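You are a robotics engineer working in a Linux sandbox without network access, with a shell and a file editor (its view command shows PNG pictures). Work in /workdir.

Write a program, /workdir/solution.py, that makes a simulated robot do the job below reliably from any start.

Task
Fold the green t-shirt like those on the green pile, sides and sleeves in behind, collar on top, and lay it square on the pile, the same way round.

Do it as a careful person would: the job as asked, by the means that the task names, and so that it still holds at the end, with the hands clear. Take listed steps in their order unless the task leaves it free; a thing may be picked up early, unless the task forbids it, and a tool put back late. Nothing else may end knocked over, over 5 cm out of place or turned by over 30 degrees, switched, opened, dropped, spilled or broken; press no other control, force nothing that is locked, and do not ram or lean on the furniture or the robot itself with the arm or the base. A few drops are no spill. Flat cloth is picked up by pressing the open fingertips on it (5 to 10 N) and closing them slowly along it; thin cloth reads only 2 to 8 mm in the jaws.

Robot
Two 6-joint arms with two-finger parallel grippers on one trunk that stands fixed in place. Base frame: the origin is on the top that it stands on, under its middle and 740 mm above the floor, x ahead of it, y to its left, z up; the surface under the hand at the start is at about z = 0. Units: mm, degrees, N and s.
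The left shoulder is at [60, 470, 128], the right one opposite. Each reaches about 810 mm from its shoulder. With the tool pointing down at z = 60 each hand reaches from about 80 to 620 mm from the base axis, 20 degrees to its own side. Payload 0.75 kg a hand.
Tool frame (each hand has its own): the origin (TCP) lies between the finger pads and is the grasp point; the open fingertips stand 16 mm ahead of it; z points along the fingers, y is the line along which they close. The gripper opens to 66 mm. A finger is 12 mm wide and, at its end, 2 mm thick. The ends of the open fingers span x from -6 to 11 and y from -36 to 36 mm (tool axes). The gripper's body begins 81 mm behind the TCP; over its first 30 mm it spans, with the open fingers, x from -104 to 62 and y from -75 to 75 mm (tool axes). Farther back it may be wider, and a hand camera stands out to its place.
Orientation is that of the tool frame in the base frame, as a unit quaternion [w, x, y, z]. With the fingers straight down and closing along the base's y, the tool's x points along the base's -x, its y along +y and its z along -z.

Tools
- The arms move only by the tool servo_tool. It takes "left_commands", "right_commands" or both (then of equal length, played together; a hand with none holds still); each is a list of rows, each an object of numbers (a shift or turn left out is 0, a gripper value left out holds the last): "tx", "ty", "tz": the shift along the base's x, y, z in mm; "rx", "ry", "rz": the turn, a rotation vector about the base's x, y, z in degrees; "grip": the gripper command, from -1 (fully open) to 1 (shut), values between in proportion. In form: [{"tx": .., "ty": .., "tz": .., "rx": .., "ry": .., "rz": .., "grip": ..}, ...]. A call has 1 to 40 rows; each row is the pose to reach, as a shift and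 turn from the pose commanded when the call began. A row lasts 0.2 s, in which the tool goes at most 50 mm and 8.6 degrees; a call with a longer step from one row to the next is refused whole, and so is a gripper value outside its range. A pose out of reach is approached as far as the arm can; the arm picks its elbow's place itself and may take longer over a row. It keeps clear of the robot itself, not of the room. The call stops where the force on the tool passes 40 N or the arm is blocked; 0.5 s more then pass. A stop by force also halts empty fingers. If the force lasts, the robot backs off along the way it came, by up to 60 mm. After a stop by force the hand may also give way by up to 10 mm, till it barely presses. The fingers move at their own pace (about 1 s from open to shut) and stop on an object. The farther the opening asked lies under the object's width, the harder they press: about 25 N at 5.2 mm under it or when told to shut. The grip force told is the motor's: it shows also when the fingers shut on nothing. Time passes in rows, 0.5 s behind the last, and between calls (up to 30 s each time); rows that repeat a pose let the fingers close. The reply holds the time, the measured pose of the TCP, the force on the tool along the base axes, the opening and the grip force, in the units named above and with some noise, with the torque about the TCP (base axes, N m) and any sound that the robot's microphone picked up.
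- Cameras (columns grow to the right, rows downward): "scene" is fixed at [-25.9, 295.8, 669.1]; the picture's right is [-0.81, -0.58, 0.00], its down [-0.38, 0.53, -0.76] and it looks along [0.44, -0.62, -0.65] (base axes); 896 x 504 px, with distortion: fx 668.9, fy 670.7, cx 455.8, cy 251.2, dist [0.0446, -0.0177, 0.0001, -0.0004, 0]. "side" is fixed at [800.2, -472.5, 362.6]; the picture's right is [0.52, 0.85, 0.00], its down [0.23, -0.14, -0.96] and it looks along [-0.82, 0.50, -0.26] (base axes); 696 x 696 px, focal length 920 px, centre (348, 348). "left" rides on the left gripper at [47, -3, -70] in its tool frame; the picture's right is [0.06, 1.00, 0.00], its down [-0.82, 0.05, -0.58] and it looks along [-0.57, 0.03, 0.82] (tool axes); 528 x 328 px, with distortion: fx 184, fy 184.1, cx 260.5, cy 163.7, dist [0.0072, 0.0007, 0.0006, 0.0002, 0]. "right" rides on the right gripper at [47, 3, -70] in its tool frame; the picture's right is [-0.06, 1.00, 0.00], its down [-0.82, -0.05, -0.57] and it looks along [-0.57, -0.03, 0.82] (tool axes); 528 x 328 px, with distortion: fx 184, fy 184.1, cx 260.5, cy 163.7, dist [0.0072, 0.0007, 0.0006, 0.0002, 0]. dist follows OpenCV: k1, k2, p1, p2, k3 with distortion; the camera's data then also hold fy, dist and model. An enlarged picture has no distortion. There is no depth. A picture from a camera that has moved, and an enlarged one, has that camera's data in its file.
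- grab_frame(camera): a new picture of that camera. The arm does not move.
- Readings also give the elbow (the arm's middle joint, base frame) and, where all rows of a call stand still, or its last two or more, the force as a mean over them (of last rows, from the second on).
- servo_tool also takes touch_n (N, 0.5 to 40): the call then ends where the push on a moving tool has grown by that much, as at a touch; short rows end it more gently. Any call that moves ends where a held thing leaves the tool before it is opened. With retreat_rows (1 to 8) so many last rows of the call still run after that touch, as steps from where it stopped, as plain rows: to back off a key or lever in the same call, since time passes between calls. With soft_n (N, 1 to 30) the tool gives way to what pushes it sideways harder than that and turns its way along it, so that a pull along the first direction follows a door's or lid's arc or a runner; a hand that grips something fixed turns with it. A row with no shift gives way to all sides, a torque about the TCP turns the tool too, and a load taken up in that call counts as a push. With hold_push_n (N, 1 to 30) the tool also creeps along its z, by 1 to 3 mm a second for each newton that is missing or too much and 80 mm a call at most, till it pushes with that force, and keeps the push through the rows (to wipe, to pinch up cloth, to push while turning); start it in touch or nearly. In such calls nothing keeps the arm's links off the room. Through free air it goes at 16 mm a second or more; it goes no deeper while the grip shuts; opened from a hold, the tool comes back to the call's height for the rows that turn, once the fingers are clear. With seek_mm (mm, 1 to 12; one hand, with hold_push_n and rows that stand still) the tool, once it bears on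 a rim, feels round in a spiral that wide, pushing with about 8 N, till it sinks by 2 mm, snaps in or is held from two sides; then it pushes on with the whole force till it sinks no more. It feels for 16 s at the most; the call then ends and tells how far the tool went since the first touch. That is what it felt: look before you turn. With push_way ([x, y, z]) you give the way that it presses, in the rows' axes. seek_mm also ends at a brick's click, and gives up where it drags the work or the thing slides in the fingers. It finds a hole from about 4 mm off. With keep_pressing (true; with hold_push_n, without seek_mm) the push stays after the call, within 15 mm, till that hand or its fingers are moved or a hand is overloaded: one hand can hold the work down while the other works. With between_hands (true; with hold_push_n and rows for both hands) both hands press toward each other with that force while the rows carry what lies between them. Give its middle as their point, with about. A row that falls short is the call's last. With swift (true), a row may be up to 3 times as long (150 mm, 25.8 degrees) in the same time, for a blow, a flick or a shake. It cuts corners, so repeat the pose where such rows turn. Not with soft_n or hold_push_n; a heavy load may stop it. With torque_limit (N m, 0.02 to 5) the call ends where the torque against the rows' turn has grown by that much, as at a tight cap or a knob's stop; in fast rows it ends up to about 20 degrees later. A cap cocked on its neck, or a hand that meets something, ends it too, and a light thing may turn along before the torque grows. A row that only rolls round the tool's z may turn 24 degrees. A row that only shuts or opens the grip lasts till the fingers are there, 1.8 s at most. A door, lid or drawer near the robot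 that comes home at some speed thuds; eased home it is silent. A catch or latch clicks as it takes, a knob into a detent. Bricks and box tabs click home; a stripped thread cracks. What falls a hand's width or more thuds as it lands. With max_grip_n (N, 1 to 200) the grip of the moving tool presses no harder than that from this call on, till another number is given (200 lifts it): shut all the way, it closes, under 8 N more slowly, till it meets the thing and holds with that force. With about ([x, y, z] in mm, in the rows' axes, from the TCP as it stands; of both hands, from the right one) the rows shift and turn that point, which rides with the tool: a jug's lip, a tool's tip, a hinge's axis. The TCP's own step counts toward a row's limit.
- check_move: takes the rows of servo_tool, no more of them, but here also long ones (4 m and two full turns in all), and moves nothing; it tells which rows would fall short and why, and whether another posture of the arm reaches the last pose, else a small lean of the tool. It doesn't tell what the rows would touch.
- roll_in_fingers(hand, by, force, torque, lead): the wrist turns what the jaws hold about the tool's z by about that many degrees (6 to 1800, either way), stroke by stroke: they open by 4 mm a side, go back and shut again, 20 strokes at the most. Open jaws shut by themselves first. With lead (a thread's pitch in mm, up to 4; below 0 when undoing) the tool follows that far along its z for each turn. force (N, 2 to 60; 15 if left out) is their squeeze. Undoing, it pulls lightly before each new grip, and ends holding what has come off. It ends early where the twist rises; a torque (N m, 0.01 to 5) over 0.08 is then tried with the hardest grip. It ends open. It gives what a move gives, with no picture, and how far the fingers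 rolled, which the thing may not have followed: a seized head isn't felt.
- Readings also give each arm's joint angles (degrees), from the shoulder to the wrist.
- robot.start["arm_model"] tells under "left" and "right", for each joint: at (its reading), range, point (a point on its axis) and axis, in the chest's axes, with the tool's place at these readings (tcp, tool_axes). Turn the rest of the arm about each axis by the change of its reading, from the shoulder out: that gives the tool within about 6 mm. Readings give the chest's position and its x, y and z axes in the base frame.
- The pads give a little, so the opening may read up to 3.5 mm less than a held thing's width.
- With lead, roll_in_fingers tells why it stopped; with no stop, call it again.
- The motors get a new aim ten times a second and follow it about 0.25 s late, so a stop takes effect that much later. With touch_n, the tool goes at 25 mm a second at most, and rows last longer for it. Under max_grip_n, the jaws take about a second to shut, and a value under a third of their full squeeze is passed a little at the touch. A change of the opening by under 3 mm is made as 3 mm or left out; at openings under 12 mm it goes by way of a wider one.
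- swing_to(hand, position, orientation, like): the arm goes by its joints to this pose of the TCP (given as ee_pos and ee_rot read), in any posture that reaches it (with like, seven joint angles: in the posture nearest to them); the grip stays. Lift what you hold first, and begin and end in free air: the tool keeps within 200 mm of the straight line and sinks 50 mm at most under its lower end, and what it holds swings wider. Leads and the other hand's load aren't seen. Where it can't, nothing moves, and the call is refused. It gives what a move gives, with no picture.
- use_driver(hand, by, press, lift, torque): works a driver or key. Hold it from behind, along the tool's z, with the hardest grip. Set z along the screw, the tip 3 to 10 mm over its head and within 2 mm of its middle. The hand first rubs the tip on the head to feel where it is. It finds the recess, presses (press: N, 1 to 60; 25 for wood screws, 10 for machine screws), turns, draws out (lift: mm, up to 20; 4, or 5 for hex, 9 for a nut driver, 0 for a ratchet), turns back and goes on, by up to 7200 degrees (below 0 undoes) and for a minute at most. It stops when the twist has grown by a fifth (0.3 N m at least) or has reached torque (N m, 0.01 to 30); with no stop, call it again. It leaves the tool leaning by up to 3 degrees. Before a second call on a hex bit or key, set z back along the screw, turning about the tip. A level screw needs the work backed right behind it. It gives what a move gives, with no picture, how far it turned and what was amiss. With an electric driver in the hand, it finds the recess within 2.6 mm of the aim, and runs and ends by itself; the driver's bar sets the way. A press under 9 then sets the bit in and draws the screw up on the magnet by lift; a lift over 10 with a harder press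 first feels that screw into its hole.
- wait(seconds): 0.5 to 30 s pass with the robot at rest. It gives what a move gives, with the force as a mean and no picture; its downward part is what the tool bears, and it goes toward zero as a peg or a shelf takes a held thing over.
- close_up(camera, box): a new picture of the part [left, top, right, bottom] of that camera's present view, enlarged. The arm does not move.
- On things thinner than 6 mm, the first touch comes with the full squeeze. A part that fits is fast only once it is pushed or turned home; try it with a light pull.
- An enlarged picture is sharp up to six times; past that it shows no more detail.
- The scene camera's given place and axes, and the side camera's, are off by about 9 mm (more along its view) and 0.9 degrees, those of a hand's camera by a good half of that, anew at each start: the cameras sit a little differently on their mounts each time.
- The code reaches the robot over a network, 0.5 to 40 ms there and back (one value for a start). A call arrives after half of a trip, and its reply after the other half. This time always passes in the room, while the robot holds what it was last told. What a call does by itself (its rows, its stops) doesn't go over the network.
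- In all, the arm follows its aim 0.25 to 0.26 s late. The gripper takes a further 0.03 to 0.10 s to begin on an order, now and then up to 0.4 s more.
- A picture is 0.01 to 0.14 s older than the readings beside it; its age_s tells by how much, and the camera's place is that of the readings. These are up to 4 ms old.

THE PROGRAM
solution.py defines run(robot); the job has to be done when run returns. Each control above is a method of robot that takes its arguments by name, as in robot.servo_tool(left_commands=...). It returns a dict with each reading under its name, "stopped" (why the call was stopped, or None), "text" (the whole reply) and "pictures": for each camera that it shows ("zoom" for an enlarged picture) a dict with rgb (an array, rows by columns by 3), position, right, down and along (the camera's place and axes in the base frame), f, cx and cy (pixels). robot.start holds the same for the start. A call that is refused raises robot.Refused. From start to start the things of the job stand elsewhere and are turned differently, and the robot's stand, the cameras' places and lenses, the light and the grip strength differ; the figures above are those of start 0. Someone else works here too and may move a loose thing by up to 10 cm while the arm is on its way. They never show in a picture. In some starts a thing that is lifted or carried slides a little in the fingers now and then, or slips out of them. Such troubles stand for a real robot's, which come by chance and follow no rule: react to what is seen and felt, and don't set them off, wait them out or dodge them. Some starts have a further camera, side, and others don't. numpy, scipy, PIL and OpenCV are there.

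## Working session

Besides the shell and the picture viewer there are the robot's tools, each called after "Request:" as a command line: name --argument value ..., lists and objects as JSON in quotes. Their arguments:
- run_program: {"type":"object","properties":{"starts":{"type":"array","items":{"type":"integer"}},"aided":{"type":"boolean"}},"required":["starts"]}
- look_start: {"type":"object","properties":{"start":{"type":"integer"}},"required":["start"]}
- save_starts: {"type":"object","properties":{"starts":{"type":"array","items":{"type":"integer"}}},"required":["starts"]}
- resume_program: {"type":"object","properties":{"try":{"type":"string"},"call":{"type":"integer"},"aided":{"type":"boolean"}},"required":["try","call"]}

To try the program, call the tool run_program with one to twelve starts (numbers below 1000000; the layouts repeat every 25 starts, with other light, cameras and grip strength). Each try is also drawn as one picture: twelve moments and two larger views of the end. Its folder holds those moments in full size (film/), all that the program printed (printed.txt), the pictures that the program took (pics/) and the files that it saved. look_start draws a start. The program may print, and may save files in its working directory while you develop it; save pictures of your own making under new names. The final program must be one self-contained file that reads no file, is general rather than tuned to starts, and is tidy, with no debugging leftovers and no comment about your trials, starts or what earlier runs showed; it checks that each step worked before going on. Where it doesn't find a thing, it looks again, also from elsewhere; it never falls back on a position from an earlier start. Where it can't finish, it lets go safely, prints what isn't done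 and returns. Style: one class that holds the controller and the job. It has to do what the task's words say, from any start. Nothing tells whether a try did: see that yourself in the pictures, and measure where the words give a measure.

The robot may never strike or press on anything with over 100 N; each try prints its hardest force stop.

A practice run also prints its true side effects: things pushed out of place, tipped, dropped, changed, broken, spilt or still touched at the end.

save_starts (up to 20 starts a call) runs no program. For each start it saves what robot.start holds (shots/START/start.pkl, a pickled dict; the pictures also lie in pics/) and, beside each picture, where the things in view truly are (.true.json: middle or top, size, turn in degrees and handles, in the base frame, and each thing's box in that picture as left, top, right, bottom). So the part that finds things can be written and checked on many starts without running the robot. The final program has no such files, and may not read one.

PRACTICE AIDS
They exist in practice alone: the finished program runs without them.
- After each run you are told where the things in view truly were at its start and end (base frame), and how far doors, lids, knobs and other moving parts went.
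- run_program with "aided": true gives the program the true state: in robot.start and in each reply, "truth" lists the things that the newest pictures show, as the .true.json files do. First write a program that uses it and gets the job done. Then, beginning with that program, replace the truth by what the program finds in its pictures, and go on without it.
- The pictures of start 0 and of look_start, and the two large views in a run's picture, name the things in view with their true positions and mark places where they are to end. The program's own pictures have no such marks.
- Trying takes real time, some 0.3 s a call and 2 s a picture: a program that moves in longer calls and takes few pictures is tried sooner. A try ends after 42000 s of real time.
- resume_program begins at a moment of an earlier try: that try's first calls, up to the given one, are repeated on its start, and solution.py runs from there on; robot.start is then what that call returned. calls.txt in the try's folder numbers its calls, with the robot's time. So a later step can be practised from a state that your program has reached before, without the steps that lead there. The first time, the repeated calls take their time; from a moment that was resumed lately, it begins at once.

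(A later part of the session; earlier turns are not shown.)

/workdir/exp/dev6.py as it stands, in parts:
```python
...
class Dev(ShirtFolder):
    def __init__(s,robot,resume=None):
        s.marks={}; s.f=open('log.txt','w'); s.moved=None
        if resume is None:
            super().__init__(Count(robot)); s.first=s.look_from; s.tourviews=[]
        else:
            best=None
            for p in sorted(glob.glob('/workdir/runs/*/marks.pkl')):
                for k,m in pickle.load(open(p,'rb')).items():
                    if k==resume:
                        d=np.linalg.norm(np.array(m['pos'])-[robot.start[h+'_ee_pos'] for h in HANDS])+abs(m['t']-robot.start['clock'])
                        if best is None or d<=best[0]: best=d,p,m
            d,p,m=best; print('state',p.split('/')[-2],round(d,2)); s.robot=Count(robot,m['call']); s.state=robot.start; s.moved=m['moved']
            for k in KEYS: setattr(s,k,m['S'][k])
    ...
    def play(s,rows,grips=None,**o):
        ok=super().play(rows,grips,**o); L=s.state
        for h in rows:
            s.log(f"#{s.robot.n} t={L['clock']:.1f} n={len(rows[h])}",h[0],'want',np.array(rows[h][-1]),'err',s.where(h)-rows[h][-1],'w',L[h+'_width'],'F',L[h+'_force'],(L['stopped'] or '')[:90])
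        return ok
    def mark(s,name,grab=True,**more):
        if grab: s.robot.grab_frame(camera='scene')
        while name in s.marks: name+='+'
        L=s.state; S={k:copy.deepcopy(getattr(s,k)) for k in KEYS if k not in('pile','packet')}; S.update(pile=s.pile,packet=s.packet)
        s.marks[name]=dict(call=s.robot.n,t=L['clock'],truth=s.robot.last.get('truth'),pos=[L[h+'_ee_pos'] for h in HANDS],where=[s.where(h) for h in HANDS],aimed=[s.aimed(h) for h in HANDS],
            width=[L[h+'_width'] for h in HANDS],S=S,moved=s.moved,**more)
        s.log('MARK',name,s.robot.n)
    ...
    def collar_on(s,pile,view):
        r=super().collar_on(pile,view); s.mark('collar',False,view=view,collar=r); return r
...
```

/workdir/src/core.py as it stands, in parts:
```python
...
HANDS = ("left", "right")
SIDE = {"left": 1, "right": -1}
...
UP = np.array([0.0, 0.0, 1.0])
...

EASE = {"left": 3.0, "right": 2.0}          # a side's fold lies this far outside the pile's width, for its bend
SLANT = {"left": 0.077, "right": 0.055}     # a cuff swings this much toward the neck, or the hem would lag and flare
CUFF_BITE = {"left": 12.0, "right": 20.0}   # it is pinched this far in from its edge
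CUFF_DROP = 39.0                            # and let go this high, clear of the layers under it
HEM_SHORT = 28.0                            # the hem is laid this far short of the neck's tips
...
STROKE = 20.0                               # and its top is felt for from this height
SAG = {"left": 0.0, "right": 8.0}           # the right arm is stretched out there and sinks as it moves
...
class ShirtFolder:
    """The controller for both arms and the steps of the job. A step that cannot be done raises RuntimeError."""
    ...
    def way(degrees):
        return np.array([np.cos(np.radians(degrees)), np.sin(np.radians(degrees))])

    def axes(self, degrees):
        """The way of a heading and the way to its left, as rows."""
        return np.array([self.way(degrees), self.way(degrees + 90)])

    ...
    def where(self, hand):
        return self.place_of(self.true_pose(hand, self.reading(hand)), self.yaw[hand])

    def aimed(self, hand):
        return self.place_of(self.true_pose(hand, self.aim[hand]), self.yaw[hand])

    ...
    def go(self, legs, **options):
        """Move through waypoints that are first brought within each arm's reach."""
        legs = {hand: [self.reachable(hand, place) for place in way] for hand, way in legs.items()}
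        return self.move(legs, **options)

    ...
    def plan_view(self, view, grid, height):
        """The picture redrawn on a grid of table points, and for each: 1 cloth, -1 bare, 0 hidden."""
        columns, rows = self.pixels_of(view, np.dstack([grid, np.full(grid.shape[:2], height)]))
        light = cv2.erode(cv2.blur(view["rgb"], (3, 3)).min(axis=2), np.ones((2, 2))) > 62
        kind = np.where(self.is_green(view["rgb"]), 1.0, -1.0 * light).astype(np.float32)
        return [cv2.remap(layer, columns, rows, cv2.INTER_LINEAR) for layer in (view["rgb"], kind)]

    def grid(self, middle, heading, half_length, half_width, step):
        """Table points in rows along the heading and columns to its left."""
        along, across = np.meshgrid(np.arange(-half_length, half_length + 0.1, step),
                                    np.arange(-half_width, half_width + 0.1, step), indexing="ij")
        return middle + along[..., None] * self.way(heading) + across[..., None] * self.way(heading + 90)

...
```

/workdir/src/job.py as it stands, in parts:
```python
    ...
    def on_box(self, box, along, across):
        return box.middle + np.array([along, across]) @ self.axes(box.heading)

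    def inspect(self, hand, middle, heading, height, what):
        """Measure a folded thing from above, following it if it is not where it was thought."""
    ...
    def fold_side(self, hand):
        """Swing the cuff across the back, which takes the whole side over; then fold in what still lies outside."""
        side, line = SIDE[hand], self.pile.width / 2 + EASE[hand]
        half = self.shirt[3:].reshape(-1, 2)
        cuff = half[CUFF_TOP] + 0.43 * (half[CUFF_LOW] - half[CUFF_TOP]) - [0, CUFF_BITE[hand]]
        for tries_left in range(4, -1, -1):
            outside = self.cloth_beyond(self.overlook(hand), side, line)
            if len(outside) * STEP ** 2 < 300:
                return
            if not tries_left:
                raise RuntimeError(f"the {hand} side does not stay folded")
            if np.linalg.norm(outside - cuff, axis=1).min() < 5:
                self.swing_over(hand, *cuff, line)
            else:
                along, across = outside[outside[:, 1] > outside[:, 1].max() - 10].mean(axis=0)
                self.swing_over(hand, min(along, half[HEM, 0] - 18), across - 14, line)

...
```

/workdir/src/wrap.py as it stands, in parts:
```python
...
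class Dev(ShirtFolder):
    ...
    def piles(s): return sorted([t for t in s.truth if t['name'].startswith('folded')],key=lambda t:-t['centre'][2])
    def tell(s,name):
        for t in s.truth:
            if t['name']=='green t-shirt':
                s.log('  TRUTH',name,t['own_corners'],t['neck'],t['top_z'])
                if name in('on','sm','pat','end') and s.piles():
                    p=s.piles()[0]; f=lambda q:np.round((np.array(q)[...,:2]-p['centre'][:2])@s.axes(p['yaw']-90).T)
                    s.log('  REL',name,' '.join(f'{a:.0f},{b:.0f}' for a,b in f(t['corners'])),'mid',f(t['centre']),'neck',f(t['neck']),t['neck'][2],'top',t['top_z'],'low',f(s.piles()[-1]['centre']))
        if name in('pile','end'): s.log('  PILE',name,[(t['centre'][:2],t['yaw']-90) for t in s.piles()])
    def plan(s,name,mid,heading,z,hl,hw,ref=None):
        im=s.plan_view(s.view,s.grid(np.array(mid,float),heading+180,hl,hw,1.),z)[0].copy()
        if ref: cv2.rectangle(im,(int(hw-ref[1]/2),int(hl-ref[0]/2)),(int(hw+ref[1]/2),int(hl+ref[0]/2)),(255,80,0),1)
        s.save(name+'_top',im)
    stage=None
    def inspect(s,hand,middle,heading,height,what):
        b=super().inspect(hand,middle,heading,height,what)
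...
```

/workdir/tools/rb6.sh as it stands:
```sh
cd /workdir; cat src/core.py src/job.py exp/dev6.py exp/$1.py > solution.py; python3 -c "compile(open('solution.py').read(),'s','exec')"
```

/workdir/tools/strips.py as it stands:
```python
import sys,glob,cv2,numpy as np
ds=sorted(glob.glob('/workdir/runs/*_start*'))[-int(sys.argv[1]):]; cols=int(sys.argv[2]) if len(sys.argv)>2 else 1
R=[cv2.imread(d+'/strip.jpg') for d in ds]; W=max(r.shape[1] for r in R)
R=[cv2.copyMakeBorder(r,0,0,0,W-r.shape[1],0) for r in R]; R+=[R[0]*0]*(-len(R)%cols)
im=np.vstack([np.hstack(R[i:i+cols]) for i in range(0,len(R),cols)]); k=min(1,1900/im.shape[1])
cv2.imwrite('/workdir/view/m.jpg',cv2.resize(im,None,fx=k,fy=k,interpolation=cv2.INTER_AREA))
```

```bash
cd /workdir && sed -i 's/EASE = {"left": 3.0, "right": 2.0}          #/EASE = 2.0                                  #/; s/CUFF_BITE = {"left": 12.0/CUFF_BITE = {"left": 16.0/; s/CUFF_DROP = 39.0 /CUFF_DROP = 37.0 /' src/core.py && sed -i 's/EASE\[hand\]/EASE/' src/job.py && python3 - <<'E'
s=open('exp/dev6.py').read()
s=s.replace("+abs(m['t']-robot.start['clock'])","")
s+='''    def tell(s,name):
        s.mark(name); T=s.robot.last['truth']; t=next(x for x in T if x['name']=='green t-shirt')
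        P=sorted((x for x in T if x['name'].startswith('folded green')),key=lambda x:-x['centre'][2])
        if P: s.P=P[0]
        c=np.array(s.P['centre'][:2]); A=s.axes(s.P['yaw']-90); g=lambda q:(np.array(q)[...,:2]-c)@A.T; C=g(t['corners'])
        with np.printoptions(precision=0,suppress=True):
            print('%-8s'%name,'mid',g(t['centre']),'neck',g(t['neck']),t['neck'][2],'near',np.sort(C[C[:,0]<0,1]),'far',np.sort(C[C[:,0]>=0,1]),'hem',g(t['own_corners'])[:2,1],'top',t['top_z'],'pile',c,s.P['yaw'])
    def view(s,name):
        pile=s.moved; s.go({"right": [[300, -150, 200, 90, 0, 10]]})
        w=s.inspect("left", pile.middle, pile.heading, s.top + 14, "pile"); r=ShirtFolder.collar_on(s,pile,w.view); print('   seen',np.round(r))
        im=s.plan_view(w.view,s.grid(pile.middle,pile.heading+180,150,140,.8),54)[0]; im=np.uint8(255*(im/255.)**.7)
        cv2.rectangle(im,(175-118,187-143),(175+118,187+143),(255,80,0),1); cv2.putText(im,name,(4,16),0,.55,(255,0,0),2)
        s.film=getattr(s,'film',[])+[im]; cv2.imwrite('strip.jpg',np.hstack(s.film)[...,::-1]); return w,r
'''
open('exp/dev6.py','w').write(s)
E
cat > exp/g2.py <<'E'
FORCE,N0,END=5,7,70
class X(Dev):
    def smooth(self, pile, along, starts, ends):
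        def both(outward, above):
            return {hand: [np.r_[self.on_box(pile, along, side * out), self.top + up,
                                 pile.heading - 90 * side, -side * 35 * self.way(pile.heading + 90)]]
                    for (hand, side), (out, up) in zip(SIDE.items(), np.broadcast(np.full(2, outward), above))}
        press = dict(hold_push_n=FORCE, push_way=[0, 0, -1])
        self.go(both(100, 110), grips=dict.fromkeys(HANDS, 24))
        self.go(both(starts, STROKE + 36))
        for _ in range(2):
            self.go(both(starts, STROKE), speed=12)
        self.play({hand: [self.aimed(hand)] * N0 for hand in HANDS}, **press); self.tell('pressed')
        self.go(both(ends, [self.where(hand)[2] - self.top + SAG[hand] / 2 for hand in HANDS]), speed=8, **press); self.tell('stroked')
        self.go(both(ends + 6, 105)); self.tell('lifted')
def run(robot):
    s=X(robot,'released'); s.tell('start'); s.smooth(s.moved,-64,39,END); s.view('F%d'%FORCE)
E
bash tools/rb6.sh g2
```

```text
(no output)
```

Request:
resume_program --try "149_start322" --call 131 --aided true

```text
start 322: the program ran to its end; ended at 213 s after 15 calls; force stops 0; side effects: sports pile was pushed out of place; picture: runs/150_start322/film.png
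truly, at the start (base frame, mm): green t-shirt middle [279.0, -100.0, 2.0], its own corners (two of the hem, then the upper outer ends) [[510.0, 67.0, 2.0], [510.0, -266.0, 2.0], [164.0, -352.0, 3.0], [164.0, 152.0, 3.0]], the middle of its top edge [76.0, -100.0, 2.0], 100% lying open; folded green t-shirt middle [338.0, 300.0, 31.0], turned 92.0 degrees; folded green t-shirt middle [338.0, 307.0, 10.0], turned 90.0 degrees
truly, at the end (base frame, mm): green t-shirt middle [356.0, 136.0, 55.0], its own corners (two of the hem, then the upper outer ends) [[283.0, 92.0, 49.0], [267.0, 145.0, 49.0], [335.0, 92.0, 49.0], [356.0, 158.0, 50.0]], the middle of its top edge [250.0, 105.0, 43.0], 27% lying open; folded green t-shirt middle [347.0, 147.0, 31.0], turned 98.0 degrees; folded green t-shirt middle [345.0, 148.0, 10.0], turned 96.0 degrees
state 149_start322 0.3
start    mid [13. -4.] neck [-89.  -7.] 52.0 near [-86.  73.] far [-91.  86.] hem [-28.  16.] top 86.0 pile [347. 147.] 98.0
pressed  mid [12. -5.] neck [-89.  -9.] 53.0 near [-74.  74.] far [-91.  87.] hem [-28.  16.] top 81.0 pile [347. 147.] 98.0
stroked  mid [ 9. -4.] neck [-94. -10.] 44.0 near [-96.  86.] far [-91.  87.] hem [-37.  24.] top 80.0 pile [347. 147.] 98.0
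lifted   mid [  7. -12.] neck [-102.  -28.] 43.0 near [-109.   67.] far [-92.  84.] hem [-46.   9.] top 80.0 pile [347. 147.] 98.0
   seen [-19.  60.]
```

```bash
cd /workdir; cut -c1-170 runs/150*/log.txt
```

```text
MARK start 132
#133 t=199.9 n=13 l want [269.3 234.2 151.  -82.    4.9 -34.7] err [-4.3 -1.5  2.  -0.7 -2.   0.2] w 23.8 F [2.3, -2.8, 0.8] 
#133 t=199.9 n=13 r want [297.2  36.1 151.   98.   -4.9  34.7] err [-0.2 -7.2 -0.5 -1.5  0.7 -0.4] w 24.2 F [-3.8, -4.8, -0.7] 
#134 t=200.8 n=2 l want [277.8 173.8  97.  -82.    4.9 -34.7] err [-0.7  3.6  1.7 -0.1  0.3 -0.3] w 23.8 F [0.0, 1.2, 0.9] 
#134 t=200.8 n=2 r want [288.7  96.5  97.   98.   -4.9  34.7] err [-3.4  0.8 -1.   0.6 -0.3  0.1] w 24.2 F [-2.8, -5.0, -0.1] 
#135 t=202.1 n=4 l want [277.8 173.8  61.  -82.    4.9 -34.7] err [ 3.3 -1.4  2.5  0.3  0.6 -0.1] w 23.8 F [1.3, -0.1, 2.6] 
#135 t=202.1 n=4 r want [288.7  96.5  61.   98.   -4.9  34.7] err [0.5 4.4 6.2 0.1 0.2 1. ] w 24.2 F [-0.1, 0.8, 2.1] 
#136 t=203.1 n=1 l want [277.8 173.8  61.  -82.    4.9 -34.7] err [-1.3 -1.4 -0.4 -0.2 -0.1 -0.5] w 23.9 F [-0.4, -1.3, 2.5] 
#136 t=203.1 n=1 r want [288.7  96.5  61.   98.   -4.9  34.7] err [0.3 1.1 1.6 0.5 0.2 0.2] w 24.2 F [0.5, 1.6, 1.9] 
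#137 t=205.0 n=7 l want [277.8 173.8  61.  -82.    4.9 -34.7] err [-0.4 -2.7 -4.7 -0.2  0.1 -1. ] w 23.9 F [0.4, 1.8, 6.1] 
#137 t=205.0 n=7 r want [288.7  96.5  61.   98.   -4.9  34.7] err [ 1.   2.  -5.5  0.2  0.3  0.7] w 24.2 F [-0.6, -0.1, 5.7] 
MARK pressed 138
#139 t=206.5 n=5 l want [273.5 204.5  56.3 -82.    4.9 -34.7] err [-1.9 -7.8 -0.6 -0.4 -0.3 -0.5] w 23.9 F [2.4, -6.9, 4.4] 
#139 t=206.5 n=5 r want [293.   65.8  59.5  98.   -4.9  34.7] err [-7.   6.5 -4.4  0.6 -0.5  0.2] w 24.3 F [2.1, 8.8, 4.7] 
MARK stroked 140
#141 t=207.8 n=3 l want [272.7 210.4 146.  -82.    4.9 -34.7] err [ -5.6  10.5 -14.    0.2  -1.4   2. ] w 23.8 F [0.4, 0.1, -2.6] 
#141 t=207.8 n=3 r want [293.8  59.9 146.   98.   -4.9  34.7] err [  5.1 -10.  -22.6  -0.7  -0.9  -2.5] w 24.2 F [-0.6, -0.3, -3.1] 
MARK lifted 142
#143 t=209.3 n=5 r want [ 300. -150.  200.   90.    0.   10.] err [ 2.8  6.7 16.7  0.5  0.4  1.4] w 24.2 F [3.0, 4.2, 1.6] 
#144 t=212.4 n=13 l want [299.1 137.4 290.    8.   -9.9  -1.4] err [ 8.   0.3  2.9 -0.2  0.3  2.2] w 65.5 F [-4.0, 4.8, -4.4] 
```

```bash
cd /workdir && python3 - <<'E'
s=open('exp/g2.py').read()
s=s.replace("FORCE,N0,END=5,7,70","FORCE,N0,END=4,6,72")
s=s.replace("self.go(both(ends + 6, 105)); self.tell('lifted')","self.go({hand: [self.where(hand) + np.r_[up * UP, 0, 0, 0] for up in (8, 16, 28, 90)] for hand in HANDS}); self.tell('lifted')")
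s=s.replace("; self.tell('pressed')","")
open('exp/g2.py','w').write(s)
E
bash tools/rb6.sh g2
```

```text
(no output)
```

Request:
resume_program --try "150_start322" --call 131 --aided true

```text
start 322: the program ran to its end; ended at 214 s after 14 calls; force stops 0; side effects: sports pile was pushed out of place; picture: runs/151_start322/film.png
truly, at the start (base frame, mm): green t-shirt middle [279.0, -100.0, 2.0], its own corners (two of the hem, then the upper outer ends) [[510.0, 67.0, 2.0], [510.0, -266.0, 2.0], [164.0, -352.0, 3.0], [164.0, 152.0, 3.0]], the middle of its top edge [76.0, -100.0, 2.0], 100% lying open; folded green t-shirt middle [338.0, 300.0, 31.0], turned 92.0 degrees; folded green t-shirt middle [338.0, 307.0, 10.0], turned 90.0 degrees
truly, at the end (base frame, mm): green t-shirt middle [356.0, 136.0, 55.0], its own corners (two of the hem, then the upper outer ends) [[281.0, 91.0, 49.0], [268.0, 145.0, 50.0], [336.0, 93.0, 49.0], [357.0, 158.0, 50.0]], the middle of its top edge [250.0, 105.0, 43.0], 27% lying open; folded green t-shirt middle [347.0, 147.0, 31.0], turned 98.0 degrees; folded green t-shirt middle [345.0, 148.0, 10.0], turned 96.0 degrees
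state 149_start322 0.33
start    mid [13. -4.] neck [-89.  -7.] 52.0 near [-86.  73.] far [-91.  86.] hem [-28.  16.] top 86.0 pile [347. 147.] 98.0
stroked  mid [ 9. -5.] neck [-96. -12.] 44.0 near [-88.  85.] far [-91.  87.] hem [-37.  23.] top 80.0 pile [347. 147.] 98.0
lifted   mid [  7. -12.] neck [-102.  -28.] 43.0 near [-99.  68.] far [-92.  83.] hem [-46.   9.] top 80.0 pile [347. 147.] 98.0
   seen [-19.  36.]
```

Request:
resume_program --try "149_start328" --call 131 --aided true

```text
start 328: the program ran to its end; ended at 219 s after 14 calls; force stops 0; side effects: sports pile was pushed out of place; picture: runs/152_start328/film.png
truly, at the start (base frame, mm): green t-shirt middle [279.0, -100.0, 2.0], its own corners (two of the hem, then the upper outer ends) [[510.0, 67.0, 2.0], [511.0, -266.0, 2.0], [164.0, -352.0, 3.0], [164.0, 153.0, 3.0]], the middle of its top edge [76.0, -100.0, 2.0], 100% lying open; folded green t-shirt middle [350.0, 247.0, 31.0], turned 94.0 degrees; folded green t-shirt middle [348.0, 253.0, 10.0], turned 92.0 degrees
truly, at the end (base frame, mm): green t-shirt middle [365.0, 155.0, 55.0], its own corners (two of the hem, then the upper outer ends) [[281.0, 102.0, 56.0], [274.0, 161.0, 44.0], [360.0, 108.0, 51.0], [356.0, 183.0, 52.0]], the middle of its top edge [261.0, 143.0, 44.0], 27% lying open; folded green t-shirt middle [362.0, 143.0, 31.0], turned 99.0 degrees; folded green t-shirt middle [360.0, 144.0, 10.0], turned 97.0 degrees
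state 149_start328 0.32
start    mid [ 9. 13.] neck [-87.  11.] 64.0 near [-66.  94.] far [-78. 101.] hem [-13.  25.] top 82.0 pile [362. 143.] 99.0
stroked  mid [ 5. 12.] neck [-96.  19.] 45.0 near [-80. 104.] far [-77. 100.] hem [-27.  35.] top 77.0 pile [362. 143.] 99.0
lifted   mid [ 5. 11.] neck [-100.   16.] 44.0 near [-82. 103.] far [-77. 101.] hem [-28.  32.] top 78.0 pile [362. 143.] 99.0
   seen [14. 68.]
```

Request:
resume_program --try "149_start329" --call 131 --aided true

```text
start 329: the program ran to its end; ended at 221 s after 14 calls; force stops 0; side effects: sports pile was pushed out of place; picture: runs/153_start329/film.png
truly, at the start (base frame, mm): green t-shirt middle [279.0, -100.0, 2.0], its own corners (two of the hem, then the upper outer ends) [[510.0, 67.0, 2.0], [510.0, -266.0, 2.0], [164.0, -352.0, 3.0], [164.0, 152.0, 3.0]], the middle of its top edge [76.0, -100.0, 2.0], 100% lying open; folded green t-shirt middle [359.0, 368.0, 31.0], turned 90.0 degrees; folded green t-shirt middle [360.0, 377.0, 10.0], turned 88.0 degrees
truly, at the end (base frame, mm): green t-shirt middle [371.0, 135.0, 55.0], its own corners (two of the hem, then the upper outer ends) [[283.0, 101.0, 52.0], [291.0, 148.0, 48.0], [349.0, 69.0, 55.0], [325.0, 192.0, 65.0]], the middle of its top edge [266.0, 107.0, 44.0], 25% lying open; folded green t-shirt middle [367.0, 144.0, 31.0], turned 97.0 degrees; folded green t-shirt middle [365.0, 145.0, 10.0], turned 95.0 degrees
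state 149_start329 0.28
start    mid [ 9. -4.] neck [-87.   2.] 45.0 near [-83.  67.] far [-86.  82.] hem [-20.  17.] top 85.0 pile [367. 144.] 97.0
stroked  mid [ 4. -9.] neck [-103.  -17.] 45.0 near [-102.   71.] far [-86.  81.] hem [-31.  15.] top 83.0 pile [367. 144.] 97.0
lifted   mid [ 3. -9.] neck [-105.  -24.] 44.0 near [-109.   64.] far [-85.  81.] hem [-32.  13.] top 81.0 pile [367. 144.] 97.0
   seen [-23.  12.]
```

Request:
resume_program --try "149_start331" --call 134 --aided true

```text
start 331: the program ran to its end; ended at 222 s after 14 calls; force stops 0; side effects: sports pile was pushed out of place; picture: runs/154_start331/film.png
truly, at the start (base frame, mm): green t-shirt middle [279.0, -100.0, 2.0], its own corners (two of the hem, then the upper outer ends) [[510.0, 67.0, 2.0], [510.0, -266.0, 2.0], [164.0, -352.0, 3.0], [164.0, 152.0, 3.0]], the middle of its top edge [76.0, -100.0, 2.0], 100% lying open; folded green t-shirt middle [317.0, 309.0, 31.0], turned 115.0 degrees; folded green t-shirt middle [315.0, 319.0, 10.0], turned 113.0 degrees
truly, at the end (base frame, mm): green t-shirt middle [371.0, 155.0, 54.0], its own corners (two of the hem, then the upper outer ends) [[283.0, 122.0, 50.0], [267.0, 171.0, 47.0], [364.0, 103.0, 51.0], [338.0, 210.0, 57.0]], the middle of its top edge [264.0, 137.0, 44.0], 27% lying open; folded green t-shirt middle [367.0, 147.0, 31.0], turned 98.0 degrees; folded green t-shirt middle [365.0, 147.0, 10.0], turned 96.0 degrees
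state 149_start331 0.46
start    mid [8. 9.] neck [-89.   6.] 68.0 near [-76.  97.] far [-77.  99.] hem [-7. 32.] top 84.0 pile [367. 147.] 98.0
stroked  mid [4. 8.] neck [-100.    8.] 47.0 near [-82. 104.] far [-78.  96.] hem [-14.  41.] top 79.0 pile [367. 147.] 98.0
lifted   mid [5. 7.] neck [-103.    4.] 44.0 near [-82. 102.] far [-78.  97.] hem [-13.  38.] top 77.0 pile [367. 147.] 98.0
   seen [ 6. 24.]
```

```bash
cd /workdir; cp src/final_084.py solution.py; grep -h -B2 -A2 "MARK stroked" runs/15[1-4]*/log.txt | cut -c1-170; python3 tools/strips.py 4 4
```

```text
#138 t=206.3 n=5 l want [273.2 206.5  57.1 -82.    4.9 -34.7] err [-3.2 -6.9 -0.9 -0.9 -0.7 -0.6] w 23.9 F [2.0, -5.8, 4.8] 
#138 t=206.3 n=5 r want [293.3  63.9  60.2  98.   -4.9  34.7] err [-7.   7.4 -5.   0.7 -0.4  0.2] w 24.3 F [2.3, 8.4, 4.0] 
MARK stroked 139
#140 t=207.8 n=5 l want [270.1 199.6 146.2 -82.9   4.2 -35.3] err [ -4.8   8.  -13.4   0.4  -1.1   1.3] w 23.8 F [-1.1, -0.4, -2.8] 
#140 t=207.8 n=5 r want [286.3  71.2 145.1  98.7  -5.3  34.8] err [  5.3 -11.1 -22.   -0.9  -0.8  -2.6] w 24.2 F [-0.7, 0.2, -2.7] 
--
#138 t=210.8 n=5 l want [291.3 208.3  59.3 -81.    5.5 -34.6] err [-3.  -7.8 -0.8 -1.  -0.4 -0.4] w 23.7 F [2.3, -6.1, 5.4] 
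#138 t=210.8 n=5 r want [313.8  66.   57.6  99.   -5.5  34.6] err [-8.7  7.5 -6.3  0.7 -0.8  0.2] w 23.7 F [0.3, 6.7, 4.7] 
MARK stroked 139
#140 t=212.4 n=5 l want [288.3 200.5 148.5 -82.    5.1 -35. ] err [ -5.2   8.1 -14.5   0.5  -1.5   1.3] w 23.7 F [-0.4, 0.0, -2.8] 
#140 t=212.4 n=5 r want [305.1  73.5 141.4  99.7  -6.3  34.8] err [  3.8  -9.  -21.4  -0.1  -0.9  -2.4] w 23.7 F [0.2, 0.2, -2.8] 
--
#138 t=213.8 n=5 l want [290.  206.1  58.6 -81.    5.5 -34.6] err [-2.6 -0.3 -8.1 -0.  -0.8  0.3] w 24.2 F [1.9, -2.5, -0.4] 
#138 t=213.8 n=5 r want [312.6  63.8  59.6  99.   -5.5  34.6] err [-11.7   7.7  -6.    0.9  -1.    0. ] w 23.7 F [1.9, 7.0, 4.0] 
MARK stroked 139
#140 t=215.4 n=5 l want [287.4 205.7 140.5 -81.    4.6 -34.3] err [-2.   2.6 -6.7 -0.1 -0.8  0.9] w 24.2 F [0.2, 0.2, -2.7] 
#140 t=215.4 n=5 r want [300.9  71.5 143.7  99.9  -6.5  34.6] err [  4.8  -8.8 -21.2  -0.8  -0.5  -2.3] w 23.7 F [-0.4, 0.0, -3.6] 
--
#141 t=214.0 n=5 l want [297.1 208.1  56.2 -80.5   5.8 -34.5] err [-1.7 -6.5  0.1 -0.3 -0.2 -0.4] w 23.8 F [2.9, -4.7, 5.6] 
#141 t=214.0 n=5 r want [320.8  66.1  60.   99.5  -5.8  34.5] err [-8.5  7.1 -4.3  0.8 -0.5  0.3] w 24.0 F [2.2, 8.9, 4.8] 
MARK stroked 142
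#143 t=215.6 n=5 l want [295.4 201.7 146.2 -80.8   5.6 -35. ] err [ -5.2   8.1 -16.1  -0.3  -1.8   1.5] w 23.8 F [-0.9, -0.3, -2.2] 
#143 t=215.6 n=5 r want [312.4  73.2 145.6 100.3  -6.3  34.8] err [  5.2  -9.9 -20.3  -1.   -0.6  -2.6] w 24.0 F [0.1, 0.4, -3.1] 
```

View /workdir/view/m.jpg

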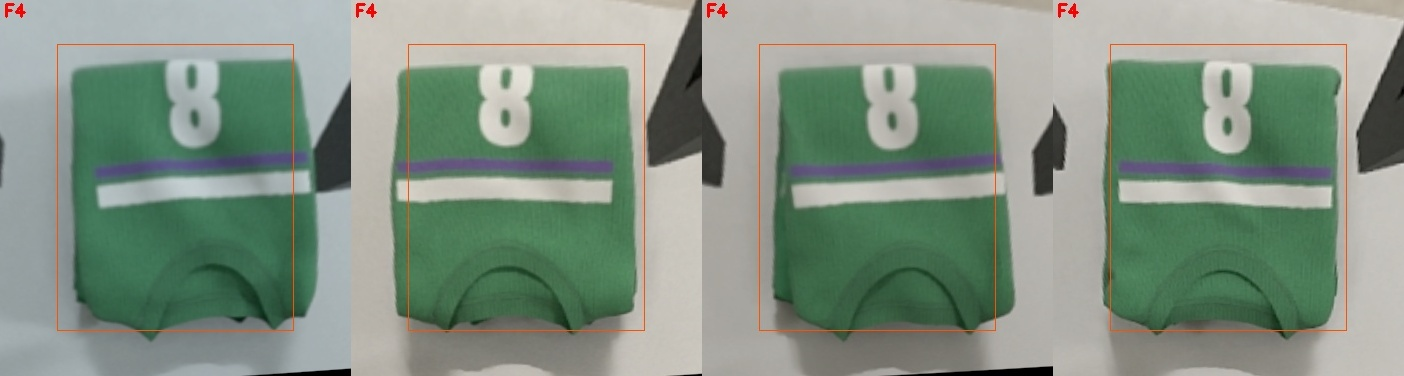

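```bash
cd /workdir && python3 - <<'E'
s=open('exp/g2.py').read()
s=s.replace("FORCE,N0,END=4,6,72","FORCE,N0,END=4,6,66")
s=s.replace("self.go({hand: [self.where(hand) + np.r_[up * UP, 0, 0, 0] for up in (8, 16, 28, 90)] for hand in HANDS})",
 "self.go({hand: [self.where(hand) + np.r_[-side*12*self.way(pile.heading+90), up+SAG[hand], 0, 0, 0] for up in (32, 75)] for hand,side in SIDE.items()})")
s=s.replace("-64,39,END","-64,37,END")
open('exp/g2.py','w').write(s)
E
bash tools/rb6.sh g2
```

```text
(no output)
```

Request:
resume_program --try "151_start322" --call 131 --aided true

```text
start 322: the program ran to its end; ended at 213 s after 14 calls; force stops 0; side effects: sports pile was pushed out of place; picture: runs/155_start322/film.png
truly, at the start (base frame, mm): green t-shirt middle [279.0, -100.0, 2.0], its own corners (two of the hem, then the upper outer ends) [[510.0, 67.0, 2.0], [510.0, -266.0, 2.0], [164.0, -352.0, 3.0], [164.0, 152.0, 3.0]], the middle of its top edge [76.0, -100.0, 2.0], 100% lying open; folded green t-shirt middle [338.0, 300.0, 31.0], turned 92.0 degrees; folded green t-shirt middle [338.0, 307.0, 10.0], turned 90.0 degrees
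truly, at the end (base frame, mm): green t-shirt middle [358.0, 144.0, 55.0], its own corners (two of the hem, then the upper outer ends) [[283.0, 104.0, 49.0], [270.0, 157.0, 50.0], [334.0, 100.0, 50.0], [362.0, 164.0, 50.0]], the middle of its top edge [252.0, 122.0, 43.0], 26% lying open; folded green t-shirt middle [347.0, 147.0, 31.0], turned 98.0 degrees; folded green t-shirt middle [345.0, 148.0, 10.0], turned 96.0 degrees
state 149_start322 0.33
start    mid [13. -4.] neck [-89.  -7.] 52.0 near [-86.  73.] far [-91.  86.] hem [-28.  16.] top 86.0 pile [347. 147.] 98.0
stroked  mid [ 9. -5.] neck [-94. -12.] 45.0 near [-82.  85.] far [-91.  87.] hem [-37.  22.] top 80.0 pile [347. 147.] 98.0
lifted   mid [10. -5.] neck [-98. -12.] 43.0 near [-82.  81.] far [-91.  87.] hem [-34.  21.] top 81.0 pile [347. 147.] 98.0
   seen [-6. 20.]
```

Request:
resume_program --try "152_start328" --call 131 --aided true

```text
start 328: the program ran to its end; ended at 217 s after 14 calls; force stops 0; side effects: sports pile was pushed out of place; picture: runs/156_start328/film.png
truly, at the start (base frame, mm): green t-shirt middle [279.0, -100.0, 2.0], its own corners (two of the hem, then the upper outer ends) [[510.0, 67.0, 2.0], [511.0, -266.0, 2.0], [164.0, -352.0, 3.0], [164.0, 153.0, 3.0]], the middle of its top edge [76.0, -100.0, 2.0], 100% lying open; folded green t-shirt middle [350.0, 247.0, 31.0], turned 94.0 degrees; folded green t-shirt middle [348.0, 253.0, 10.0], turned 92.0 degrees
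truly, at the end (base frame, mm): green t-shirt middle [365.0, 157.0, 55.0], its own corners (two of the hem, then the upper outer ends) [[282.0, 110.0, 49.0], [274.0, 164.0, 44.0], [359.0, 109.0, 52.0], [360.0, 185.0, 52.0]], the middle of its top edge [261.0, 148.0, 43.0], 26% lying open; folded green t-shirt middle [362.0, 143.0, 31.0], turned 99.0 degrees; folded green t-shirt middle [360.0, 144.0, 10.0], turned 97.0 degrees
state 149_start328 0.42
start    mid [ 9. 13.] neck [-87.  11.] 64.0 near [-66.  94.] far [-78. 101.] hem [-13.  25.] top 82.0 pile [362. 143.] 99.0
stroked  mid [ 5. 12.] neck [-97.  20.] 47.0 near [-82.  99.] far [-76. 101.] hem [-23.  35.] top 78.0 pile [362. 143.] 99.0
lifted   mid [ 5. 13.] neck [-99.  21.] 43.0 near [-74. 104.] far [-77. 101.] hem [-20.  35.] top 78.0 pile [362. 143.] 99.0
   seen [18. 28.]
```

Request:
resume_program --try "153_start329" --call 131 --aided true

```text
start 329: the program ran to its end; ended at 221 s after 14 calls; force stops 0; side effects: sports pile was pushed out of place; picture: runs/157_start329/film.png
truly, at the start (base frame, mm): green t-shirt middle [279.0, -100.0, 2.0], its own corners (two of the hem, then the upper outer ends) [[510.0, 67.0, 2.0], [510.0, -266.0, 2.0], [164.0, -352.0, 3.0], [164.0, 152.0, 3.0]], the middle of its top edge [76.0, -100.0, 2.0], 100% lying open; folded green t-shirt middle [359.0, 368.0, 31.0], turned 90.0 degrees; folded green t-shirt middle [360.0, 377.0, 10.0], turned 88.0 degrees
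truly, at the end (base frame, mm): green t-shirt middle [373.0, 140.0, 55.0], its own corners (two of the hem, then the upper outer ends) [[284.0, 109.0, 52.0], [294.0, 152.0, 48.0], [349.0, 73.0, 55.0], [330.0, 199.0, 65.0]], the middle of its top edge [267.0, 118.0, 43.0], 25% lying open; folded green t-shirt middle [367.0, 144.0, 31.0], turned 97.0 degrees; folded green t-shirt middle [365.0, 145.0, 10.0], turned 95.0 degrees
state 149_start329 0.45
start    mid [ 9. -4.] neck [-87.   2.] 45.0 near [-83.  67.] far [-86.  82.] hem [-20.  17.] top 85.0 pile [367. 144.] 97.0
stroked  mid [ 4. -5.] neck [-102.  -11.] 48.0 near [-98.  80.] far [-85.  82.] hem [-27.  20.] top 77.0 pile [367. 144.] 97.0
lifted   mid [ 5. -5.] neck [-102.  -14.] 43.0 near [-97.  72.] far [-85.  82.] hem [-25.  17.] top 78.0 pile [367. 144.] 97.0
   seen [-12.  16.]
```

Request:
resume_program --try "154_start331" --call 134 --aided true

```text
start 331: the program ran to its end; ended at 221 s after 14 calls; force stops 0; side effects: sports pile was pushed out of place; picture: runs/158_start331/film.png
truly, at the start (base frame, mm): green t-shirt middle [279.0, -100.0, 2.0], its own corners (two of the hem, then the upper outer ends) [[510.0, 67.0, 2.0], [510.0, -266.0, 2.0], [164.0, -352.0, 3.0], [164.0, 152.0, 3.0]], the middle of its top edge [76.0, -100.0, 2.0], 100% lying open; folded green t-shirt middle [317.0, 309.0, 31.0], turned 115.0 degrees; folded green t-shirt middle [315.0, 319.0, 10.0], turned 113.0 degrees
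truly, at the end (base frame, mm): green t-shirt middle [371.0, 157.0, 54.0], its own corners (two of the hem, then the upper outer ends) [[282.0, 124.0, 49.0], [268.0, 172.0, 47.0], [362.0, 103.0, 51.0], [339.0, 211.0, 57.0]], the middle of its top edge [264.0, 145.0, 48.0], 27% lying open; folded green t-shirt middle [367.0, 147.0, 31.0], turned 98.0 degrees; folded green t-shirt middle [365.0, 147.0, 10.0], turned 96.0 degrees
state 149_start331 0.3
start    mid [8. 9.] neck [-89.   6.] 68.0 near [-76.  97.] far [-77.  99.] hem [-7. 32.] top 84.0 pile [367. 147.] 98.0
stroked  mid [4. 9.] neck [-98.  15.] 53.0 near [-75. 105.] far [-79.  99.] hem [-12.  41.] top 77.0 pile [367. 147.] 98.0
lifted   mid [5. 9.] neck [-102.   12.] 48.0 near [-75. 103.] far [-78.  98.] hem [-11.  39.] top 77.0 pile [367. 147.] 98.0
   seen [13.  4.]
```

```bash
cd /workdir; cp src/final_084.py solution.py; grep -h -B2 -A2 "MARK stroked" runs/15[5-8]*/log.txt | cut -c1-170; python3 tools/strips.py 4 4
```

```text
#138 t=205.9 n=4 l want [274.1 200.5  57.1 -82.    4.9 -34.7] err [-3.3 -6.9 -0.9 -1.  -0.8 -0.5] w 24.0 F [2.4, -6.9, 4.2] 
#138 t=205.9 n=4 r want [292.4  69.8  59.9  98.   -4.9  34.7] err [-7.   6.8 -4.7  0.4 -0.3  0.1] w 24.3 F [2.6, 9.9, 4.4] 
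MARK stroked 139
#140 t=206.9 n=2 l want [272.4 181.8 131.2 -83.    4.1 -35.2] err [ -3.1  10.6 -13.2   1.3  -0.9   1.4] w 23.8 F [0.7, 1.4, -2.2] 
#140 t=206.9 n=2 r want [283.8  88.5 138.2  98.4  -5.2  34.7] err [  6.2 -10.5 -22.4  -0.8  -0.5  -2.5] w 24.2 F [-0.4, -0.3, -1.5] 
--
#138 t=210.5 n=4 l want [292.2 202.3  59.  -81.    5.5 -34.6] err [-3.8 -6.9 -0.8 -0.9 -0.4 -0.6] w 23.7 F [2.7, -7.0, 4.4] 
#138 t=210.5 n=4 r want [312.9  72.   58.1  99.   -5.5  34.6] err [-8.1  6.9 -6.8  0.1 -0.5  0.1] w 23.7 F [3.3, 9.2, 4.2] 
MARK stroked 139
#140 t=211.4 n=2 l want [290.3 183.5 133.3 -81.9   5.  -35.1] err [ -3.4  10.6 -14.5   0.9  -1.1   1.6] w 23.7 F [0.2, 0.8, -2.5] 
#140 t=211.4 n=2 r want [302.9  90.7 134.3  99.1  -6.   34.6] err [  7.3  -9.6 -22.   -0.6  -0.6  -2.4] w 23.7 F [-0.2, 0.2, -2.6] 
--
#138 t=213.6 n=4 l want [291.  200.1  58.6 -81.    5.5 -34.6] err [-3.8 -5.4 -3.5 -0.4 -0.9 -0.1] w 24.2 F [2.1, -4.9, 3.6] 
#138 t=213.6 n=4 r want [311.6  69.8  59.4  99.   -5.5  34.6] err [-11.6   7.8  -5.6   1.   -1.    0.1] w 23.7 F [2.7, 8.3, 3.9] 
MARK stroked 139
#140 t=214.6 n=2 l want [289.1 182.9 130.1 -81.4   4.5 -34.7] err [ -0.8   9.7 -11.5   0.6  -0.7   1.5] w 24.2 F [0.4, 0.1, -3.4] 
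#140 t=214.6 n=2 r want [298.1  89.5 136.8 100.   -6.5  34.7] err [  7.2 -10.2 -21.5  -0.6  -0.5  -2.8] w 23.7 F [-0.1, -0.5, -2.7] 
--
#141 t=213.8 n=4 l want [298.1 202.2  55.9 -80.5   5.8 -34.5] err [-1.7 -7.2 -0.  -0.5 -0.2 -0.5] w 23.6 F [2.6, -6.4, 4.6] 
#141 t=213.8 n=4 r want [319.8  72.   60.   99.5  -5.8  34.5] err [-8.9  8.4 -4.2  0.9 -0.7  0.2] w 24.0 F [3.0, 8.4, 5.2] 
MARK stroked 142
#143 t=214.8 n=2 l want [298.3 183.2 130.8 -81.    5.6 -35. ] err [ -2.5  10.3 -15.6   0.6  -1.2   1.4] w 23.8 F [0.8, 0.3, -2.2] 
#143 t=214.8 n=2 r want [308.9  92.2 138.7 100.4  -6.5  34.7] err [  4.2 -12.4 -23.4  -0.7  -0.8  -2.5] w 24.0 F [1.3, 0.4, -2.5] 
```

View /workdir/view/m.jpg

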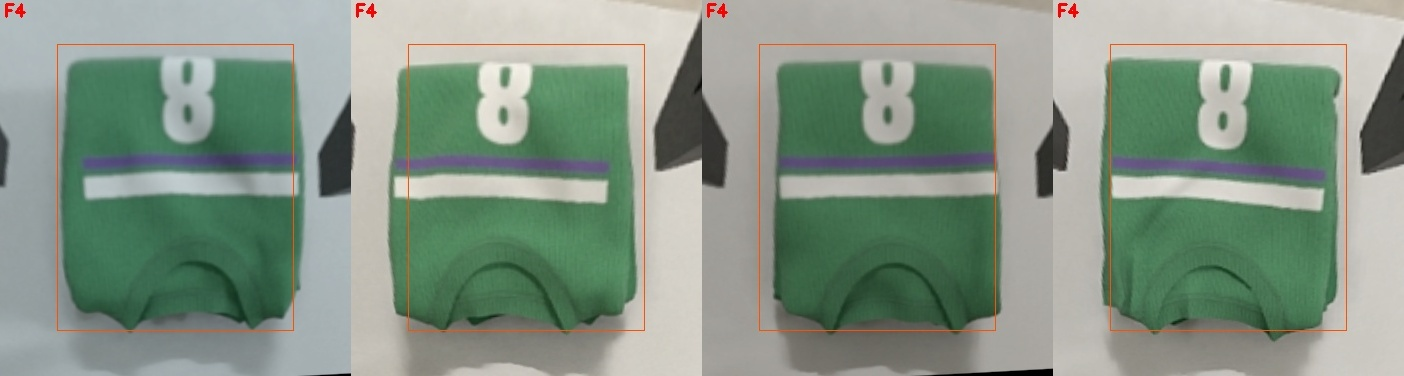

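```bash
cd /workdir && python3 - <<'E'
s=open('exp/g2.py').read()
s=s.replace("FORCE,N0,END=4,6,66","FORCE,N0,END=4,6,70").replace("; self.tell('stroked')","")
s=s[:s.index('def run')]+'''def run(robot):
    s=X(robot,'released'); s.tell('start'); s.smooth(s.moved,-64,37,END); sides=np.array([1,-1])
    w,(off,_)=s.view('first')
    for along,o in ((70,11),(-50,off)):
        st=50+sides*o; s.smooth(s.moved,along,st,st-sides*(o+7*np.sign(o))+2)
    s.view('shifted')
'''
open('exp/g2.py','w').write(s)
E
bash tools/rb6.sh g2
```

```text
(no output)
```

Request:
resume_program --try "156_start328" --call 131 --aided true

```text
start 328: the program ran to its end; ended at 243 s after 33 calls; force stops 0; side effects: sports pile was pushed out of place; picture: runs/159_start328/film.png
truly, at the start (base frame, mm): green t-shirt middle [279.0, -100.0, 2.0], its own corners (two of the hem, then the upper outer ends) [[510.0, 67.0, 2.0], [511.0, -266.0, 2.0], [164.0, -352.0, 3.0], [164.0, 153.0, 3.0]], the middle of its top edge [76.0, -100.0, 2.0], 100% lying open; folded green t-shirt middle [350.0, 247.0, 31.0], turned 94.0 degrees; folded green t-shirt middle [348.0, 253.0, 10.0], turned 92.0 degrees
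truly, at the end (base frame, mm): green t-shirt middle [363.0, 142.0, 54.0], its own corners (two of the hem, then the upper outer ends) [[279.0, 102.0, 49.0], [275.0, 149.0, 45.0], [354.0, 97.0, 50.0], [353.0, 170.0, 53.0]], the middle of its top edge [258.0, 132.0, 43.0], 26% lying open; folded green t-shirt middle [362.0, 143.0, 31.0], turned 99.0 degrees; folded green t-shirt middle [360.0, 144.0, 10.0], turned 97.0 degrees
state 149_start328 0.42
start    mid [ 9. 13.] neck [-87.  11.] 64.0 near [-66.  94.] far [-78. 101.] hem [-13.  25.] top 82.0 pile [362. 143.] 99.0
lifted   mid [ 4. 14.] neck [-100.   23.] 43.0 near [-73. 106.] far [-77. 101.] hem [-18.  37.] top 78.0 pile [362. 143.] 99.0
   seen [20. 60.]
lifted   mid [ 4. 10.] neck [-100.   23.] 43.0 near [-72. 105.] far [-84.  89.] hem [-17.  37.] top 75.0 pile [362. 143.] 99.0
lifted   mid [ 1. -1.] neck [-104.    5.] 43.0 near [-93.  90.] far [-89.  83.] hem [-28.  20.] top 77.0 pile [362. 143.] 99.0
   seen [ 1. 44.]
```

Request:
resume_program --try "158_start331" --call 134 --aided true

```text
start 331: the program ran to its end; ended at 246 s after 33 calls; force stops 0; side effects: sports pile was pushed out of place; picture: runs/160_start331/film.png
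truly, at the start (base frame, mm): green t-shirt middle [279.0, -100.0, 2.0], its own corners (two of the hem, then the upper outer ends) [[510.0, 67.0, 2.0], [510.0, -266.0, 2.0], [164.0, -352.0, 3.0], [164.0, 152.0, 3.0]], the middle of its top edge [76.0, -100.0, 2.0], 100% lying open; folded green t-shirt middle [317.0, 309.0, 31.0], turned 115.0 degrees; folded green t-shirt middle [315.0, 319.0, 10.0], turned 113.0 degrees
truly, at the end (base frame, mm): green t-shirt middle [369.0, 145.0, 52.0], its own corners (two of the hem, then the upper outer ends) [[280.0, 117.0, 50.0], [268.0, 167.0, 48.0], [357.0, 93.0, 51.0], [339.0, 200.0, 55.0]], the middle of its top edge [262.0, 131.0, 45.0], 27% lying open; folded green t-shirt middle [367.0, 146.0, 31.0], turned 98.0 degrees; folded green t-shirt middle [365.0, 147.0, 10.0], turned 95.0 degrees
state 149_start331 0.3
start    mid [8. 9.] neck [-89.   6.] 68.0 near [-76.  97.] far [-77.  99.] hem [-7. 32.] top 84.0 pile [367. 147.] 98.0
lifted   mid [4. 9.] neck [-101.    8.] 47.0 near [-77. 103.] far [-78.  99.] hem [-12.  41.] top 77.0 pile [367. 147.] 98.0
   seen [13.  0.]
lifted   mid [5. 6.] neck [-101.    9.] 48.0 near [-75. 104.] far [-90.  88.] hem [-10.  41.] top 72.0 pile [367. 146.] 98.0
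lifted   mid [ 2. -1.] neck [-106.   -0.] 45.0 near [-86.  98.] far [-96.  80.] hem [-17.  35.] top 72.0 pile [367. 146.] 98.0
   seen [ 1. 12.]
```

```bash
cd /workdir; cp src/final_084.py solution.py; grep -h -B6 "MARK lifted" runs/159*/log.txt | cut -c1-170; python3 tools/strips.py 2 2
```

```text
#137 t=209.2 n=6 l want [296.8 173.7  61.  -81.    5.5 -34.6] err [ 1.4 -1.7 -1.8 -0.1  0.6 -0.4] w 23.9 F [2.0, 0.9, 6.6] 
#137 t=209.2 n=6 r want [308.3 100.6  61.   99.   -5.5  34.6] err [ 1.2  1.5 -7.4 -0.2  0.3  0.6] w 23.7 F [1.1, 1.4, 4.1] 
#138 t=210.7 n=5 l want [291.6 206.3  59.2 -81.    5.5 -34.6] err [-3.  -8.3 -0.6 -0.8 -0.5 -0.3] w 23.7 F [3.8, -8.4, 3.8] 
#138 t=210.7 n=5 r want [313.5  68.   57.6  99.   -5.5  34.6] err [-10.9   7.9  -6.5   0.5  -0.8   0.2] w 23.7 F [1.9, 8.9, 4.6] 
#139 t=211.6 n=2 l want [290.4 186.1 133.5 -81.8   5.  -34.9] err [ -3.4  11.9 -14.7   1.4  -0.9   1.5] w 23.7 F [0.1, -0.2, -2.5] 
#139 t=211.6 n=2 r want [300.7  87.8 134.1  99.5  -6.3  34.8] err [  6.8  -9.3 -21.6  -0.4  -0.5  -2.5] w 23.7 F [0.3, 0.9, -1.7] 
MARK lifted 140
--
#149 t=226.1 n=6 l want [425.4 218.4  61.  -81.    5.5 -34.6] err [ 0.7 -1.1 -3.8  0.1  0.3 -0.1] w 23.5 F [0.4, 0.8, 5.2] 
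#149 t=226.1 n=6 r want [441.  119.6  61.   99.   -1.1  41.3] err [ 2.7  1.2 -9.  -0.5  0.2  0.7] w 23.7 F [5.1, 4.0, 7.5] 
#150 t=227.5 n=3 l want [427.9 202.6  57.2 -81.    5.5 -34.6] err [ 0.4  6.1 -1.1  0.7  0.4  0.2] w 23.5 F [-4.4, 5.7, 6.0] 
#150 t=227.5 n=3 r want [444.1  99.8  56.   99.   -3.2  37.9] err [-9.4  7.7 -4.   1.1 -0.8  0.5] w 23.5 F [3.6, 5.7, 4.1] 
#151 t=228.7 n=2 l want [430.1 196.8 131.2 -80.3   5.9 -34.4] err [ -5.9  -4.4 -16.7  -0.4  -2.3   0.9] w 23.5 F [-0.6, 0.1, -2.8] 
#151 t=228.7 n=2 r want [432.9 119.4 135.  100.1  -0.3  44.3] err [  7.6  -7.8 -18.4  -0.7  -0.2  -2. ] w 23.7 F [0.3, 0.1, -1.9] 
MARK lifted+ 152
--
#157 t=234.9 n=6 l want [305.5 208.1  61.  -81.    5.5 -34.6] err [-0.2 -2.  -1.5 -0.4  0.1 -0.4] w 23.5 F [0.9, -0.5, 5.3] 
#157 t=234.9 n=6 r want [321.1 109.3  61.   99.   -5.5  34.6] err [ 0.3  2.4 -8.3  0.   0.2  0.7] w 23.5 F [0.1, -1.4, 3.8] 
#158 t=236.2 n=4 l want [309.3 183.8  59.5 -81.    5.5 -34.6] err [-0.4  6.6 -1.6  0.9 -0.2  0.4] w 23.5 F [-3.6, 5.7, 7.5] 
#158 t=236.2 n=4 r want [325.6  81.1  56.7  99.   -5.5  34.6] err [-8.3  7.4 -6.   0.4 -0.8  0.4] w 23.7 F [2.9, 8.3, 4.0] 
#159 t=237.2 n=2 l want [310.8 178.6 133.  -80.1   5.2 -34.2] err [ -4.2  -3.2 -12.4  -0.3  -1.5   0.9] w 23.5 F [-1.1, 1.0, -1.9] 
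#159 t=237.2 n=2 r want [315.4 100.3 133.7  99.4  -6.3  35. ] err [  6.  -10.  -23.2  -0.5  -0.5  -2.4] w 23.7 F [0.2, -0.1, -2.7] 
MARK lifted++ 160
```

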